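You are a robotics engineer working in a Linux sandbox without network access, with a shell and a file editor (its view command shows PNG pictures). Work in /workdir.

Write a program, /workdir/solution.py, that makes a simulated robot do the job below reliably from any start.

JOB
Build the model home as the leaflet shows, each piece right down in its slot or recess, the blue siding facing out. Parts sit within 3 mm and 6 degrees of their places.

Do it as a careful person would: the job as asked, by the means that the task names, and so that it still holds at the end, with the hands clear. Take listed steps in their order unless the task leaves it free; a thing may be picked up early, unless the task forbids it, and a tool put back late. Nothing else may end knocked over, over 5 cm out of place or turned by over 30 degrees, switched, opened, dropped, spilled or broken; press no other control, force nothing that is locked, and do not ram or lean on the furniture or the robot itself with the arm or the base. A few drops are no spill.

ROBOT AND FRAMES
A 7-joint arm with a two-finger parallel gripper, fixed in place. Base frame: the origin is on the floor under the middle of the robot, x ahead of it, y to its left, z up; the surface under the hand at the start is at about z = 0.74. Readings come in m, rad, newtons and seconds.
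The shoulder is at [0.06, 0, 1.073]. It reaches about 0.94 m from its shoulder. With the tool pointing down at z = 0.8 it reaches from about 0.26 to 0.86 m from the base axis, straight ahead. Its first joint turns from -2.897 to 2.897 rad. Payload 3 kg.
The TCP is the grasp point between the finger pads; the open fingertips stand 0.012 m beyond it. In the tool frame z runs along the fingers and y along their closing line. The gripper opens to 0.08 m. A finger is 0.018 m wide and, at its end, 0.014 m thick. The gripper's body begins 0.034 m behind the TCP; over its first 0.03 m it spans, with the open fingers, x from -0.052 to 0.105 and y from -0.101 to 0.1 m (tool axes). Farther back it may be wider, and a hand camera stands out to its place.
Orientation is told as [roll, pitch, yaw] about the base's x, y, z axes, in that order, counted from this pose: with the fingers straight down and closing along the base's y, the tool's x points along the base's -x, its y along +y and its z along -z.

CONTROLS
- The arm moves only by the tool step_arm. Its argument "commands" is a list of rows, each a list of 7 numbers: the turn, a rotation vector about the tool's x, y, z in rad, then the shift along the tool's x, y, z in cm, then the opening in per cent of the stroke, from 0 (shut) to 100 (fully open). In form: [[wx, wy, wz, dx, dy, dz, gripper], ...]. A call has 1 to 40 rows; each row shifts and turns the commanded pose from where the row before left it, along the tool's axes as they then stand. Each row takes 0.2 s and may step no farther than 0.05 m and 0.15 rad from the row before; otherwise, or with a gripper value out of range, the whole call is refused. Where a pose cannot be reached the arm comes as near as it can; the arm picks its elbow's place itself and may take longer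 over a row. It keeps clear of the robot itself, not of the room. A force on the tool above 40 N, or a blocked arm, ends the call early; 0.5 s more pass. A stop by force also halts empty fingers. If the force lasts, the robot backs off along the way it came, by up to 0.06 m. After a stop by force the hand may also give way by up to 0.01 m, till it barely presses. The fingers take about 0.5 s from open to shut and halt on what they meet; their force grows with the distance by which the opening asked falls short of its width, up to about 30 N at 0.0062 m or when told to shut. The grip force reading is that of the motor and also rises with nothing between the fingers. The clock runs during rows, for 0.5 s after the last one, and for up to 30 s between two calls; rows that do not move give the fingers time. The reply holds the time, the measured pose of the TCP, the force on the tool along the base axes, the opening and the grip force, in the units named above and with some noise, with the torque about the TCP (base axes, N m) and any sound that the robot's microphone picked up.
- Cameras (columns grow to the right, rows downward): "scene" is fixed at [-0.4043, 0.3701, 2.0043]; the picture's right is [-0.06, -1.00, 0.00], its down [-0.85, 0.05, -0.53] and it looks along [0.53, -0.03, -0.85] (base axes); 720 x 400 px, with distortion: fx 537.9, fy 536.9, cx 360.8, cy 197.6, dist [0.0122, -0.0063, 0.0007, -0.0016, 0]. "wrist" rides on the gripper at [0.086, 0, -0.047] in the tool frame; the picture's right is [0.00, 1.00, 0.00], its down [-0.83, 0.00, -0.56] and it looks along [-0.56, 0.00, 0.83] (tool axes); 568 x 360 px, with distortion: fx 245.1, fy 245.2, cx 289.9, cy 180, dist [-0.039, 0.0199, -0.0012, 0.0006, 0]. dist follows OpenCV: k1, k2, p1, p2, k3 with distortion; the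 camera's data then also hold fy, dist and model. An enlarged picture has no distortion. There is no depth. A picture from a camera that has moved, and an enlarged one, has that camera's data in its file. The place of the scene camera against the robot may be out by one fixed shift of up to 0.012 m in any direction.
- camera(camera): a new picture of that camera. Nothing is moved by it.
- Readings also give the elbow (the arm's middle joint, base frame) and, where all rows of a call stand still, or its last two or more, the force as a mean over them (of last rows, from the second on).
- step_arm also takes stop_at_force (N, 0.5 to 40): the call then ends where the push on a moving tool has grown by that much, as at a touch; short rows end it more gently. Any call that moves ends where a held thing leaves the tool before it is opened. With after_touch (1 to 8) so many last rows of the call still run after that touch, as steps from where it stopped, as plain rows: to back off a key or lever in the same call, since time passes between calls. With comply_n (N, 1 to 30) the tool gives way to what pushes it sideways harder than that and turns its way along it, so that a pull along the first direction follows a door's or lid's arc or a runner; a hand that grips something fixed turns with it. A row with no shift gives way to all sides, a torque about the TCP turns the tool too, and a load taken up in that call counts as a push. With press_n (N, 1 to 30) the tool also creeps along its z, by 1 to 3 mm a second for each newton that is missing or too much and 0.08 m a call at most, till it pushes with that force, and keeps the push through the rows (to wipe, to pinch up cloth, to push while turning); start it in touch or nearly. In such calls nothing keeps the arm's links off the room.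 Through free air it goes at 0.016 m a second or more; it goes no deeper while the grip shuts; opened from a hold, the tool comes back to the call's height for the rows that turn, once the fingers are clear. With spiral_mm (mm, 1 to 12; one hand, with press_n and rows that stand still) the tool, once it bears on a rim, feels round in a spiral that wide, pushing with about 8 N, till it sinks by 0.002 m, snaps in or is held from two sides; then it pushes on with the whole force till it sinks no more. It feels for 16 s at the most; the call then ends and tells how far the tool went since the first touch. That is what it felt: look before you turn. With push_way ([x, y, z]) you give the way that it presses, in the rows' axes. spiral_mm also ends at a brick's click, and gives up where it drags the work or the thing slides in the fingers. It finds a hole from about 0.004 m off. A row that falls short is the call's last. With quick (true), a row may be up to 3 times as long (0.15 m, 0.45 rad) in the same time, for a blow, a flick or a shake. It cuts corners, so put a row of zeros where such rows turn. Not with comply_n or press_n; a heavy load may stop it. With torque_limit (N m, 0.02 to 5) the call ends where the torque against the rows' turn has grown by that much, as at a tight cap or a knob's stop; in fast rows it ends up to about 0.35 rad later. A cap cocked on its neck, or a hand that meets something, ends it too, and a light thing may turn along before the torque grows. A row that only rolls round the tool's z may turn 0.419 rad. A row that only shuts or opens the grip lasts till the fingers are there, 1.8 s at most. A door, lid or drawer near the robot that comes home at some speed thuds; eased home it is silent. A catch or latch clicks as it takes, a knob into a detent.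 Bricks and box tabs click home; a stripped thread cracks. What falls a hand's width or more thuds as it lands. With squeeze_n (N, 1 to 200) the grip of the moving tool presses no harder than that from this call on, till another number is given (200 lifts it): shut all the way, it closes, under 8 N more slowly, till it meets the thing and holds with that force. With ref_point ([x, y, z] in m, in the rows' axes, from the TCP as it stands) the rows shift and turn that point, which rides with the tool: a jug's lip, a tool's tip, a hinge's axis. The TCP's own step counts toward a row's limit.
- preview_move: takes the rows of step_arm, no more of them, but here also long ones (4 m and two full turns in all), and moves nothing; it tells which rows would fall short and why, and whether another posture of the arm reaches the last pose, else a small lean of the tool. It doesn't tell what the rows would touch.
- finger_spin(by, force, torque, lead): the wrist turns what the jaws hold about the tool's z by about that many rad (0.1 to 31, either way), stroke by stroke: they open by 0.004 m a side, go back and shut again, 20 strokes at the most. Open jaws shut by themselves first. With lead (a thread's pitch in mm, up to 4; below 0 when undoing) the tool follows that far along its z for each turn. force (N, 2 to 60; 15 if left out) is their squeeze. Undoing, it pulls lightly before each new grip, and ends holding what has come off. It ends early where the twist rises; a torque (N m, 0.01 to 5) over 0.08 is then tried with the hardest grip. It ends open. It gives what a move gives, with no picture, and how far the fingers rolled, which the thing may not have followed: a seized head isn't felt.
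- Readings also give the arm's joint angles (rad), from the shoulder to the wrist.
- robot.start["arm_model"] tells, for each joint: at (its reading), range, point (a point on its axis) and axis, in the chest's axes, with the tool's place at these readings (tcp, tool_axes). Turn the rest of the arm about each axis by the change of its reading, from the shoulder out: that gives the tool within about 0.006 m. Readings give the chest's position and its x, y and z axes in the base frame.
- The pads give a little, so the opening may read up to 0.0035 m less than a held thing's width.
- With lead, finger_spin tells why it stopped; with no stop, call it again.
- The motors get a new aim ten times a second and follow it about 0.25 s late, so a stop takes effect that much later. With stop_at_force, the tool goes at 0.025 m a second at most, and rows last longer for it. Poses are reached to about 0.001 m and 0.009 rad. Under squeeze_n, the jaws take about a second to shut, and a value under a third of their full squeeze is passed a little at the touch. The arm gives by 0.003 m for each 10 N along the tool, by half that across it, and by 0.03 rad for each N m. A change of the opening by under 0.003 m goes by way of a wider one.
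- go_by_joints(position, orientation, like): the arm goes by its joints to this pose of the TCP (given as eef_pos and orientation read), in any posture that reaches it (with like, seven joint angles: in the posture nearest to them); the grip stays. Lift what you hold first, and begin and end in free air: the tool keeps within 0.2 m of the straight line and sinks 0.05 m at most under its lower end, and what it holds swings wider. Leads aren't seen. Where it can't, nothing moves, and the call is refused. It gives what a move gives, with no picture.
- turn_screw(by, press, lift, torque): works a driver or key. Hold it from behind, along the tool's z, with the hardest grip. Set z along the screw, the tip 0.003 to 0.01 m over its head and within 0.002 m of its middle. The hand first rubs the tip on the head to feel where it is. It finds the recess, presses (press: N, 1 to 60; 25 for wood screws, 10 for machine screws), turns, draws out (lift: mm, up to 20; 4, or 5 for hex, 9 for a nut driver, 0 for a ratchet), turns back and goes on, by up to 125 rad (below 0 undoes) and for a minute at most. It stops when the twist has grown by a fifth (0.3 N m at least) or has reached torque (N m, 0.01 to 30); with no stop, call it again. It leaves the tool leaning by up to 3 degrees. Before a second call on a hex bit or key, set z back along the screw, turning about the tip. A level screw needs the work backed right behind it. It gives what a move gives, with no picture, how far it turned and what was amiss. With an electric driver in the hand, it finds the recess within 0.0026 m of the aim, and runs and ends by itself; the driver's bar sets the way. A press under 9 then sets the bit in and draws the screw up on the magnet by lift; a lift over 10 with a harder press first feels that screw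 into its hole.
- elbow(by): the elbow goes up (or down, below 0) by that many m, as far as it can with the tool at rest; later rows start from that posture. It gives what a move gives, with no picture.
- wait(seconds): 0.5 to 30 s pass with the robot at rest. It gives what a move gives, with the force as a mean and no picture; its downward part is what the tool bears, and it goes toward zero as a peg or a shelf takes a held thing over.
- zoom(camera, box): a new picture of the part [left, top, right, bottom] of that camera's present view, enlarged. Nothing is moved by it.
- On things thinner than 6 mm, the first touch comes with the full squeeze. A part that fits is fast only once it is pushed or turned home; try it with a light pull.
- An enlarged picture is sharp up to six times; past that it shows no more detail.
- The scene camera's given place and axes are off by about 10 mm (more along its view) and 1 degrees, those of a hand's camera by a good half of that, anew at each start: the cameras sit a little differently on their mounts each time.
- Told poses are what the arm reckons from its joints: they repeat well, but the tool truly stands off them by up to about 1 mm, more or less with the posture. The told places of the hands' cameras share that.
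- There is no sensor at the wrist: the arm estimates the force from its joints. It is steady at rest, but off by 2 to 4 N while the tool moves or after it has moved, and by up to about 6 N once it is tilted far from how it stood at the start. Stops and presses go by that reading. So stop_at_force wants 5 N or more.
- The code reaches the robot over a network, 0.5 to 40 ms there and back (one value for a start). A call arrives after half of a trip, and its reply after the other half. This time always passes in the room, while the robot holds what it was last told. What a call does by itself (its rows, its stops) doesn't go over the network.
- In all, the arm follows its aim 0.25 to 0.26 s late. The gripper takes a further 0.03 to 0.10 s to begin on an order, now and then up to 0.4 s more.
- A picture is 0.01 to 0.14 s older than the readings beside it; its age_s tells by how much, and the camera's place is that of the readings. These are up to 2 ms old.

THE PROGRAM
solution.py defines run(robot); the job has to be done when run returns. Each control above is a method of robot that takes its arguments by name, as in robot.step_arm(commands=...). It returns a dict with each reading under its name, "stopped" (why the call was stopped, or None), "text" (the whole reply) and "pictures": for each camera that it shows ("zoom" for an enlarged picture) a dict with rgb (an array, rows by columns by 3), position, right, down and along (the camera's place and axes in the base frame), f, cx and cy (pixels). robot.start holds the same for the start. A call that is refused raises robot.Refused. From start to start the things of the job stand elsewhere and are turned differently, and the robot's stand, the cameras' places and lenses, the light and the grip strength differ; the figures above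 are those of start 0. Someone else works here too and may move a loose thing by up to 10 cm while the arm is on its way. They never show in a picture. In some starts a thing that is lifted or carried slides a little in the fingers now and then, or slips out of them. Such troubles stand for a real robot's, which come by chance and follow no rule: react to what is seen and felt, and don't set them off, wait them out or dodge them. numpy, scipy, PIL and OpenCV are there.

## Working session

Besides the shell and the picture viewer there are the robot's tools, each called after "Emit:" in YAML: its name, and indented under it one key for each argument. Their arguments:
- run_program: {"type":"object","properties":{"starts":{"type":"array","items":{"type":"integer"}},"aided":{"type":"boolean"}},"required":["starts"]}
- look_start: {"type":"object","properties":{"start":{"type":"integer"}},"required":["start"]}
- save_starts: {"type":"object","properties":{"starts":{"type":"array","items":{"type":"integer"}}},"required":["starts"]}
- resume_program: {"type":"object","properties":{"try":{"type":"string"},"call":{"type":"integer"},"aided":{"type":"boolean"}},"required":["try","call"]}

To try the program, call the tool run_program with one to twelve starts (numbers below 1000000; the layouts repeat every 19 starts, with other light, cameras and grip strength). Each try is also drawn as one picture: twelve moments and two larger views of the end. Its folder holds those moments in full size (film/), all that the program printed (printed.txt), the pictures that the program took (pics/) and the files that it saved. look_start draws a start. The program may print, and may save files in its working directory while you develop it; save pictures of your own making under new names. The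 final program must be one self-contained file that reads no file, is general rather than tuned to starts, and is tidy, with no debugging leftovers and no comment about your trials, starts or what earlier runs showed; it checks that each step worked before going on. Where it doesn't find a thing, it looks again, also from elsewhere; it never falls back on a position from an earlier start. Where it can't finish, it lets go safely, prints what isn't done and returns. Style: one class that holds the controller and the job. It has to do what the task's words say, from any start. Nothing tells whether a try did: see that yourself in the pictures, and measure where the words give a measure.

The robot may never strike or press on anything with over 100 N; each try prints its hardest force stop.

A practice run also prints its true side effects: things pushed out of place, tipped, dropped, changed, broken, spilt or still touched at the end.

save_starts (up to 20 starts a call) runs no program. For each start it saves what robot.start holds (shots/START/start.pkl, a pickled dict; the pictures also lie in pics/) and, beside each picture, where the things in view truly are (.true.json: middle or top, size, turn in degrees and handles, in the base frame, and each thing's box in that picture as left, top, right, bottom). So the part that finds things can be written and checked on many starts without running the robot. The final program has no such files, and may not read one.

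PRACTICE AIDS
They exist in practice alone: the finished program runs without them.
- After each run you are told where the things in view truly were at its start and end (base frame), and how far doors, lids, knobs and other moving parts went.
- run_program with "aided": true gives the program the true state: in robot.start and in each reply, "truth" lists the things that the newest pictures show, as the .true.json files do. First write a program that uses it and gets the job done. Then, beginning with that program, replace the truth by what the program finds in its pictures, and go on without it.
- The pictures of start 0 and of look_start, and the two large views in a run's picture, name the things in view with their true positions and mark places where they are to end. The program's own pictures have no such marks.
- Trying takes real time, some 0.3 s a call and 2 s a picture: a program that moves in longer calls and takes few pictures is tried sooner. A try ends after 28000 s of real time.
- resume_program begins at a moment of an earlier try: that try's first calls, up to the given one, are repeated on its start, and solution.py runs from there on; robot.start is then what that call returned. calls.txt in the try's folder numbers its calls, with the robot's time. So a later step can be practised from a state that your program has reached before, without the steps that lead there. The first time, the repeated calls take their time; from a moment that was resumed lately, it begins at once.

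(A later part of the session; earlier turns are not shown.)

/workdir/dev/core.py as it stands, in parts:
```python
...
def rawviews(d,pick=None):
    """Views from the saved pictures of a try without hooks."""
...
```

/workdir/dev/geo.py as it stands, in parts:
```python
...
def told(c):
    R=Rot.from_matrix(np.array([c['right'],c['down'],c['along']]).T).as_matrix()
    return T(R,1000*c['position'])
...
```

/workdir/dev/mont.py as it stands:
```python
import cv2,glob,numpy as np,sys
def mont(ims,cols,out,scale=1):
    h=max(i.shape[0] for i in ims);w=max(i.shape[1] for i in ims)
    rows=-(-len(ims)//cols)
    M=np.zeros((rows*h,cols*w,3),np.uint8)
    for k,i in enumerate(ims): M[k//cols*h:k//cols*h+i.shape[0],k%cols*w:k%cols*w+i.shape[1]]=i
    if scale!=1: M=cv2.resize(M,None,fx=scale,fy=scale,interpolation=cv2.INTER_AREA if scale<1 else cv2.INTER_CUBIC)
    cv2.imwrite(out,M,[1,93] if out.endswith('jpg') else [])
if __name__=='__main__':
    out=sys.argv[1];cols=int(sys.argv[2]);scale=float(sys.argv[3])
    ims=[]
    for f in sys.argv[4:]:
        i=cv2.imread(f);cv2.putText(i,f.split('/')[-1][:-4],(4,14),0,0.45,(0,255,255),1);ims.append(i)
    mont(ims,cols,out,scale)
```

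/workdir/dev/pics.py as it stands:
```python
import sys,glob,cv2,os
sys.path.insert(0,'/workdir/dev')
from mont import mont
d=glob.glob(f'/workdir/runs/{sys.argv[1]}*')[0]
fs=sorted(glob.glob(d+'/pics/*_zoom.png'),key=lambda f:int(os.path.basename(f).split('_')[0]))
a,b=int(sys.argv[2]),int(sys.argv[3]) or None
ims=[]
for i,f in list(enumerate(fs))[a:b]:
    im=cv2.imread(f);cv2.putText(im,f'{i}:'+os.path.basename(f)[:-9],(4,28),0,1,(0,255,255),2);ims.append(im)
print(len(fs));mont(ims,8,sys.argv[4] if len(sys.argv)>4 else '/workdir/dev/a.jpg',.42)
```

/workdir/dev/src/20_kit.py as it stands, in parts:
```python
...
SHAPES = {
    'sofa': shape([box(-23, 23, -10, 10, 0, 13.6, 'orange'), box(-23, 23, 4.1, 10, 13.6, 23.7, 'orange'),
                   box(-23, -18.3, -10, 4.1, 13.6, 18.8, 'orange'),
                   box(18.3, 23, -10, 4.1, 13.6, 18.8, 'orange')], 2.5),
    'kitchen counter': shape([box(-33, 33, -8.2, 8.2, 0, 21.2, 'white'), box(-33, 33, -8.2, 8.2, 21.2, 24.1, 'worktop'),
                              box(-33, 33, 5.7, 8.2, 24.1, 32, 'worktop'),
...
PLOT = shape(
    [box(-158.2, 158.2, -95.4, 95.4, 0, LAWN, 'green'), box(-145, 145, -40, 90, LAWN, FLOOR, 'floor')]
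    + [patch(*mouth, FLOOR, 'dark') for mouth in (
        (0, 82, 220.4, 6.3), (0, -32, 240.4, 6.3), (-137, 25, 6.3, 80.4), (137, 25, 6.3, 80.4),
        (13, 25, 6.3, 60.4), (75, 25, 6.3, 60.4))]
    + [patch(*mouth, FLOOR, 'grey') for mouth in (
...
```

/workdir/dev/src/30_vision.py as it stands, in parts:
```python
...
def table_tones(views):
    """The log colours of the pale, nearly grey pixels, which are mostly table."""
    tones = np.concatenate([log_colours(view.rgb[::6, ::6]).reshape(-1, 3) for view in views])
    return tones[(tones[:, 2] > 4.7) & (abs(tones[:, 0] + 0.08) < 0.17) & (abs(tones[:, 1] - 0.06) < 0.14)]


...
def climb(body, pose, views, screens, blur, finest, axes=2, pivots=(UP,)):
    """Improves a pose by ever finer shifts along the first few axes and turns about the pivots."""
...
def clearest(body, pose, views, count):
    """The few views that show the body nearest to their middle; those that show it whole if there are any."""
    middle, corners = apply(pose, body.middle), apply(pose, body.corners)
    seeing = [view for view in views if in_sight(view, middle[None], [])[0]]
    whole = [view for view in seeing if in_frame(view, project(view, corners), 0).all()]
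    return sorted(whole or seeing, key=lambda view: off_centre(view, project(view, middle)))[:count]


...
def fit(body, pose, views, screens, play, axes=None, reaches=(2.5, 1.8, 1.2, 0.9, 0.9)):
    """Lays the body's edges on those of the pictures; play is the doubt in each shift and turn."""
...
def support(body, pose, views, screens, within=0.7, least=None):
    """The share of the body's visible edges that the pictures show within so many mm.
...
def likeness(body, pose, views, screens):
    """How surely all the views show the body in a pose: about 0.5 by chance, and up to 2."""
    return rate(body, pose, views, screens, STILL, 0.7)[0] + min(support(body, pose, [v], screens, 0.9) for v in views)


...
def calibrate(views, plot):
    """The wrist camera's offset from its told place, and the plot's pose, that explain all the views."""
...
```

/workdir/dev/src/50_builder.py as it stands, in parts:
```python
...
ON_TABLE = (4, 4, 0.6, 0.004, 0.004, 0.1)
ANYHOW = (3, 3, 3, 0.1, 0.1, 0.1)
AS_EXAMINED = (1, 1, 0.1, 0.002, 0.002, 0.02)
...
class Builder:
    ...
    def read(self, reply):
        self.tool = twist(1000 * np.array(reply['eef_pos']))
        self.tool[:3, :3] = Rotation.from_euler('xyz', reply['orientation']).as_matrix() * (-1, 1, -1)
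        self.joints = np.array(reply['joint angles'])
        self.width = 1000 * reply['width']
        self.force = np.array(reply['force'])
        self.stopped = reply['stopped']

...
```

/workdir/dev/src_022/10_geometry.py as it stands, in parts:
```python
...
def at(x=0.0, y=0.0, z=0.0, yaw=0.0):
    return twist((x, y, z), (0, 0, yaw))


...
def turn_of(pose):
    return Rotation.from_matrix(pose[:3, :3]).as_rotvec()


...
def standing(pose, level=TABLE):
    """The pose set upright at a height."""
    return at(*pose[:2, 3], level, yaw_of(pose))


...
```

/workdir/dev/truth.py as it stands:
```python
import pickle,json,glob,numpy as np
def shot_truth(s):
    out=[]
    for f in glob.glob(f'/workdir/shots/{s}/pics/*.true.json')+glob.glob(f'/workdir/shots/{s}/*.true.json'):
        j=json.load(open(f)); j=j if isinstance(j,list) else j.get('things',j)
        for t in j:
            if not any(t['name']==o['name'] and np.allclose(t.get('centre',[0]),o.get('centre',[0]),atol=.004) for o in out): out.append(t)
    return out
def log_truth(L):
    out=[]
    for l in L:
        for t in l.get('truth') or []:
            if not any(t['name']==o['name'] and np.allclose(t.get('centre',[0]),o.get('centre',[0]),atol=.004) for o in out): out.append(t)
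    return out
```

View /workdir/dev/a.jpg

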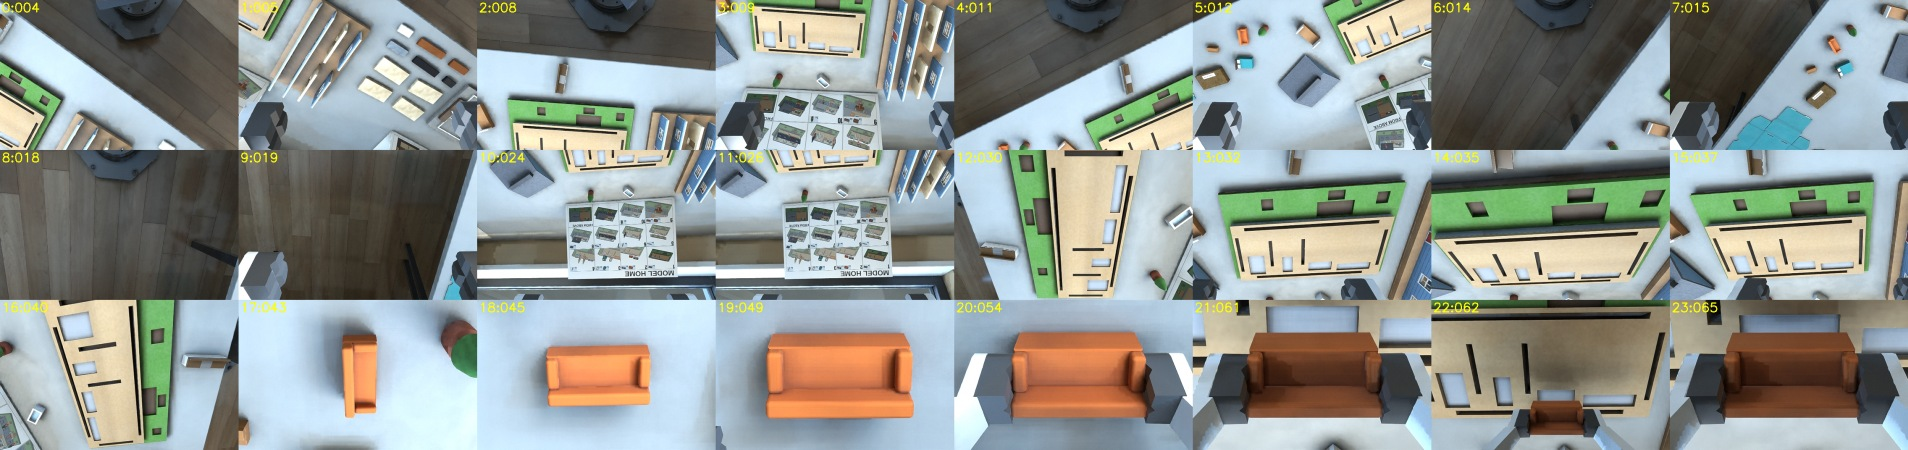

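```bash
cd /workdir; export OMP_NUM_THREADS=1; cat > /tmp/t7.py <<'EOF'
exec(open('/workdir/dev/core.py').read())
cases={'022_start163':((473,358,-44),[('tree',(668,427),(267,268),269),('tree',(668,427),(270,271),272),('tree',(668,427),(273,274),275),('tree',(668,427),(279,280),281)]),
       '022_start172':((407,480,-43),[('tree',None,(174,175),176),('tree',None,(177,178),179),('tree',None,(183,184),185),('tree',None,(189,190),191)])}
for d,((x,y,a),cs) in cases.items():
    V=rawviews(d,set(range(17))|{i for c in cs for i in (*c[2],c[3])})
    w=np.float32(np.median(table_tones(V[:10]),0))
    for v in V:
        if v: v.white=w
    guess=at(x,y,740,np.radians(a));close=V[12:17]+clearest(PLOT,guess,V[:10],2)
    mount,plot,used=calibrate(close,guess);print(d,'mount',mount[:3,3],1e3*turn_of(mount),'plot',plot[:3,3],used)
    for v in V:
        if v: v.camera=v.told@mount
    print(' residual per view',[ (fit(PLOT,plot,[v],[],(3,3,.01,1e-4,1e-4,.01))-plot)[:2,3].round(1) for v in close])
    for name,xy,ex,pk in cs:
        b=SHAPES[name];v=V[ex[0]];ray=v.camera[:3,:3]@np.r_[(np.array([284,180])-v.centre)/v.focal,1];p=v.camera[:3,3]+ray*(769-v.camera[2,3])/ray[2]
        vs=[V[i] for i in ex];pose=climb(b,at(*p[:2],740),vs,[],3,.7);pose=fit(b,pose,vs,[],ON_TABLE,reaches=(1.5,1.2,.9,.9))
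        free=fit(b,climb(b,pose,vs,[],2.8,.7,3,pose[:3,:3].T),vs,[],ANYHOW,reaches=(1.5,1.2,.9,.9))
        each=[fit(b,climb(b,standing(pose),[v],[],3,.7),[v],[],(4,4,.01,1e-4,1e-4,.1),reaches=(1.5,1.2,.9,.9)) for v in vs+[V[pk]]]
        q=fit(b,standing(pose),[V[pk]],[],AS_EXAMINED,reaches=(1.8,1.5,1.2,.9,.9))
        print(name,pose[:3,3],'like %.2f'%likeness(b,pose,vs,[]),'free',free[:3,3],'%.3f %.2f'%(free[2,2],likeness(b,free,vs,[])),'each',[e[:2,3].round(1) for e in each],['%.2f'%support(b,e,[v],[],.9) for e,v in zip(each,vs+[V[pk]])],'pick',q[:2,3],'%.2f'%support(b,q,[V[pk]],[],.9))
EOF
python3 /tmp/t7.py
```

```text
022_start163 mount [-0.88  2.66  2.  ] [ 6.35 -7.65  3.14] plot [473.65 358.94 740.  ] 7
 residual per view [array([-0.2,  0.1]), array([0.3, 0.3]), array([ 0.6, -0.3]), array([-0.4, -0.1]), array([ 0.1, -0. ]), array([-0.4,  0.2]), array([0., 0.])]
tree [667.96 427.74 740.04] like 1.62 free [668.07 427.83 740.66] 1.000 1.60 each [array([669. , 428.2]), array([667.9, 427.5]), array([669.7, 425. ])] ['0.98', '0.98', '0.98'] pick [668.45 427.53] 0.33
tree [667.97 427.62 740.03] like 1.53 free [668.1  427.7  740.77] 1.000 1.53 each [array([669.1, 428.2]), array([667.9, 427.4]), array([669.8, 425.6])] ['0.98', '0.97', '0.99'] pick [668.74 427.87] 0.37
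tree [667.94 427.89 739.87] like 1.50 free [668.05 427.76 740.99] 1.000 1.51 each [array([669.4, 428.1]), array([667.8, 427.6]), array([669.2, 425.5])] ['0.97', '0.97', '0.98'] pick [668.06 428.08] 0.34
tree [667.91 427.7  739.85] like 1.47 free [668.12 428.15 741.94] 1.000 1.42 each [array([669.4, 428.5]), array([667.9, 427.4]), array([669.5, 428.6])] ['0.98', '0.95', '0.97'] pick [669.37 428.56] 0.98
022_start172 mount [ 5.41  2.87 -1.04] [ 4.02 -3.64 -1.94] plot [408.08 479.89 740.  ] 6
 residual per view [array([-0.3,  0.3]), array([0.1, 0.4]), array([ 1. , -0.9]), array([-0.6, -0.2]), array([-0.2,  0.3]), array([0.1, 0.1])]
tree [480.37 664.66 740.13] like 1.53 free [480.45 664.68 741.39] 1.000 1.70 each [array([481.8, 665.3]), array([480.3, 664.7]), array([482.3, 662. ])] ['0.98', '0.98', '0.97'] pick [481.19 665.36] 0.41
tree [480.19 664.4  740.31] like 1.52 free [480.19 664.48 741.24] 1.000 1.59 each [array([481.7, 665.4]), array([480.1, 664.5]), array([481.2, 662.1])] ['0.98', '0.99', '0.97'] pick [480.93 663.76] 0.45
tree [480.   664.37 740.09] like 1.49 free [480.05 664.5  740.81] 1.000 1.52 each [array([481.5, 665.6]), array([480. , 664.3]), array([480.7, 662.3])] ['0.98', '0.98', '0.98'] pick [480.14 663.74] 0.37
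tree [479.99 664.49 739.95] like 1.42 free [480.13 664.32 741.53] 1.000 1.48 each [array([481.7, 665.5]), array([480. , 664.4]), array([479.9, 662.8])] ['0.98', '0.98', '0.98'] pick [479.85 662.79] 0.98
```

```bash
cd /workdir; export OMP_NUM_THREADS=1; python3 dev/pics.py 022_start163 64 160; python3 dev/pics.py 022_start169 84 148 dev/b.jpg
```

```text
295
240
```

View /workdir/dev/a.jpg

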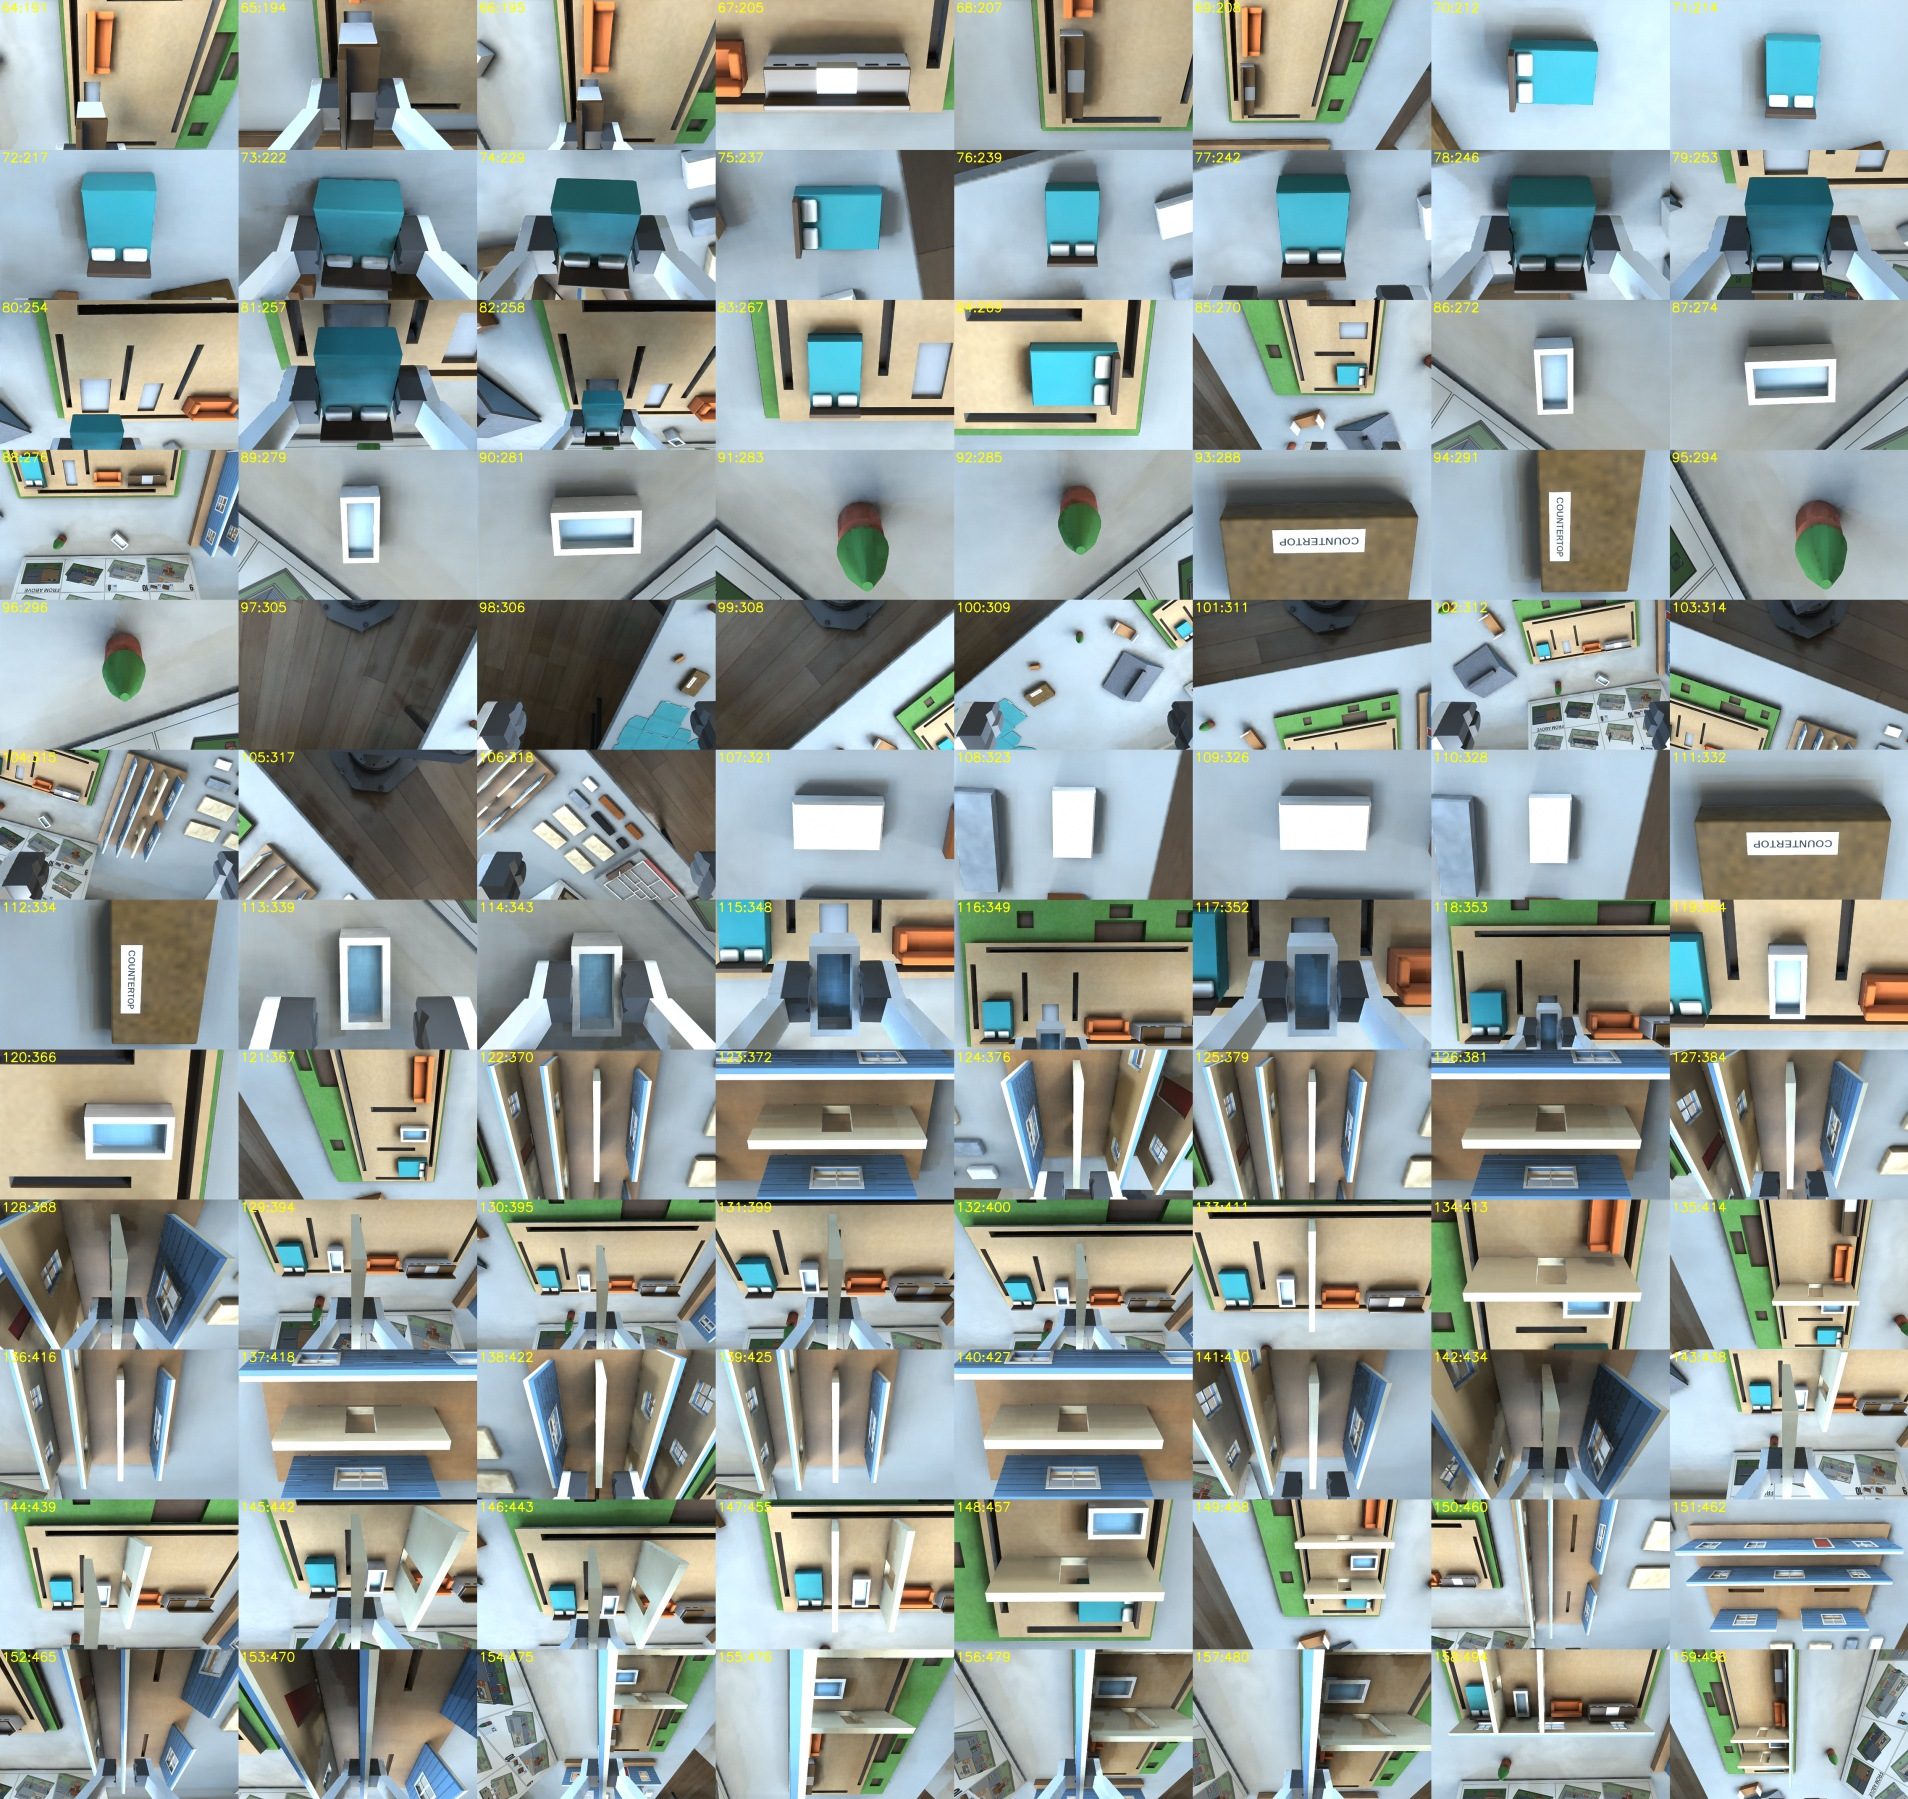

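View /workdir/dev/b.jpg

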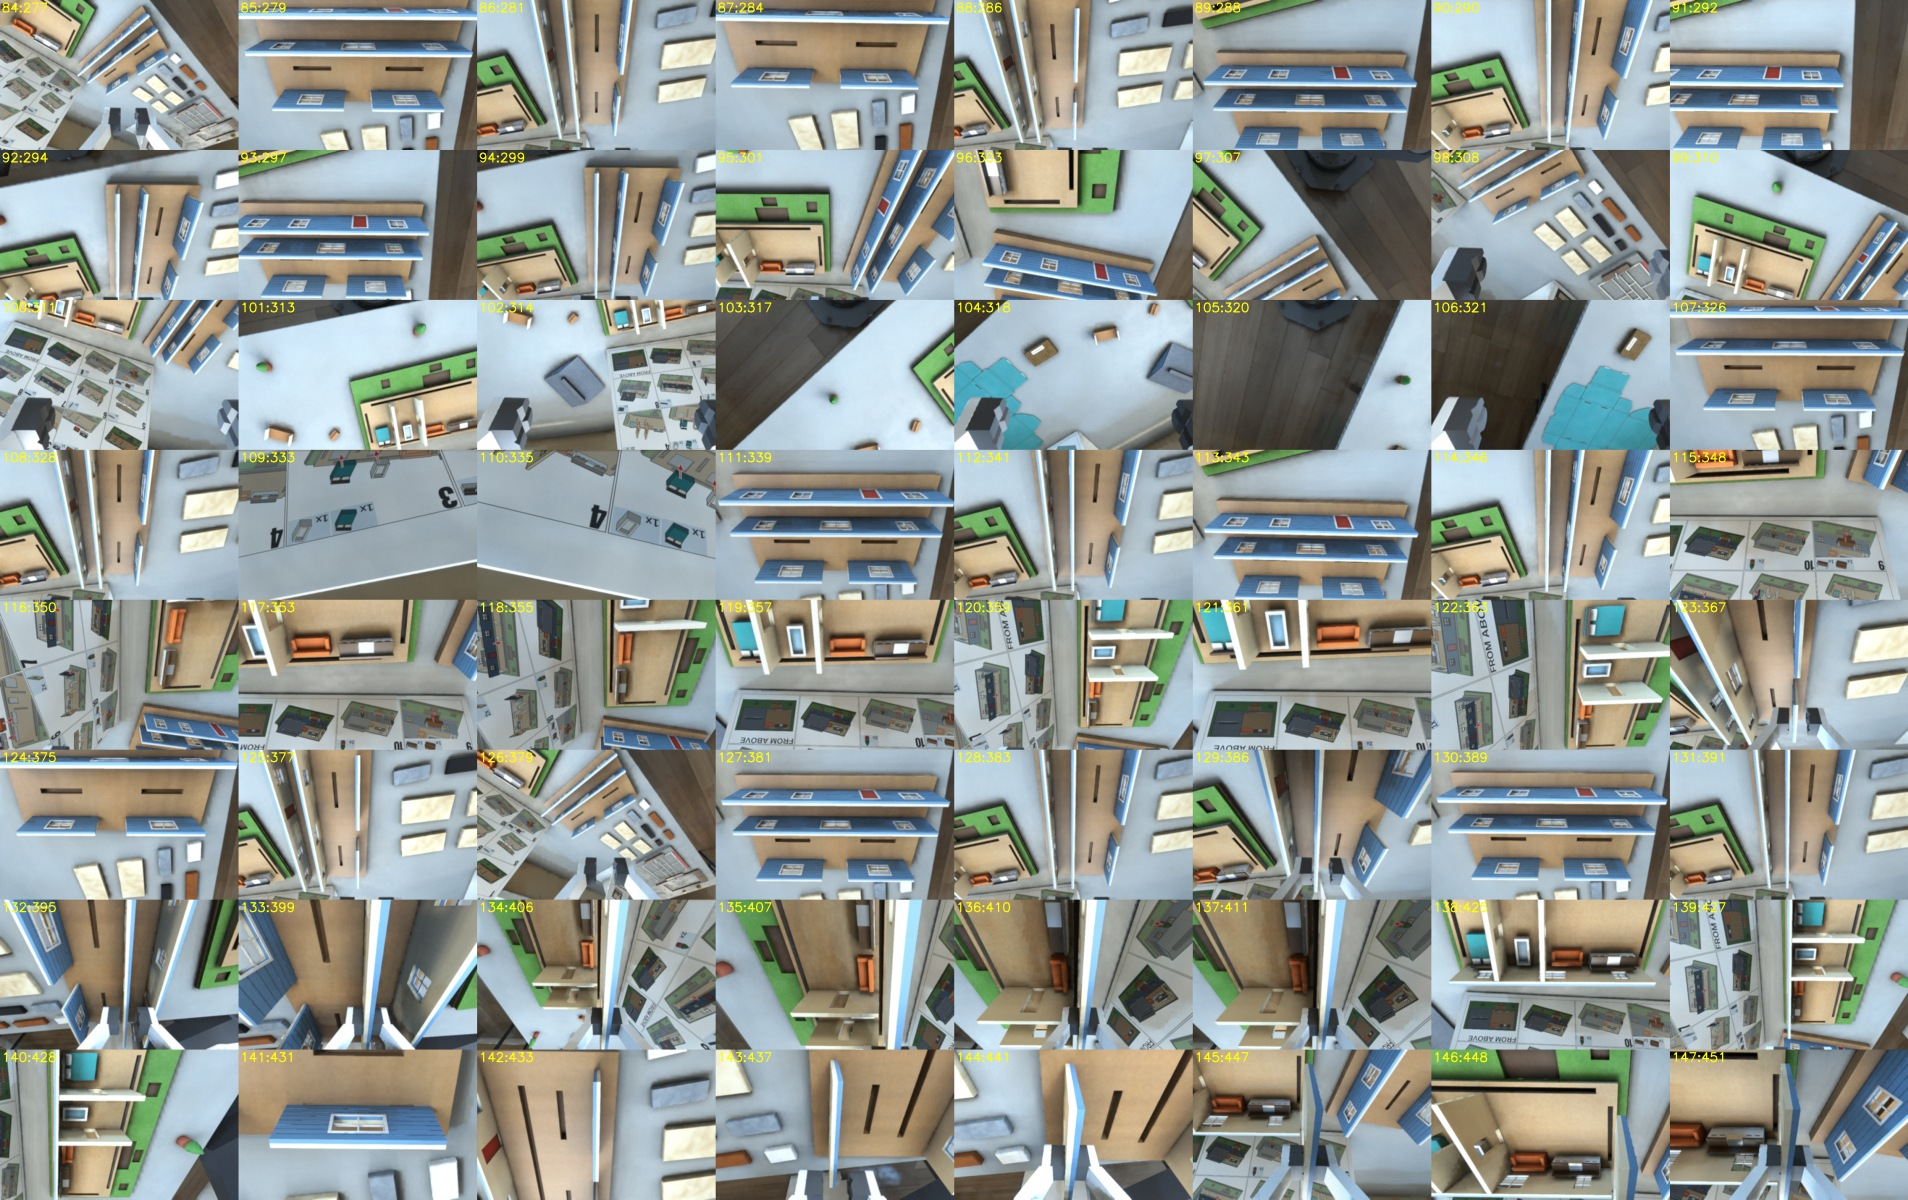

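```bash
cd /workdir; ls; ls dev dev/src; wc -l dev/src/*; cmp solution.py dev/final_022.py && echo same
```

```text
dev
pics
runs
shots
solution.py
start0
dev:
a.jpg
a.png
b.jpg
base.py
c.jpg
cal.pkl
cal12.pkl
cases.py
core.py
drops.py
ed.py
final_022.py
fitparts.py
fitplot.py
geo.py
hooks.py
ins.py
m0.jpg
m1.jpg
m2.jpg
m3.jpg
mk.sh
mont.py
n.sh
names.py
ortho.py
pics.py
s19.jpg
s28.jpg
showlog.py
slides.py
src
src_011
src_015
src_016
src_017
src_018
src_020
src_021
src_022
stats.py
t1.py
t_cal.py
t_col.py
t_grip.py
t_h.py
t_plan.py
t_search.py
t_slide.py
t_sup.py
truth.py
verify.py

dev/src:
10_geometry.py
20_kit.py
30_vision.py
40_arm.py
50_builder.py
   264 dev/src/10_geometry.py
   216 dev/src/20_kit.py
   438 dev/src/30_vision.py
    82 dev/src/40_arm.py
   939 dev/src/50_builder.py
  1939 total
same
```

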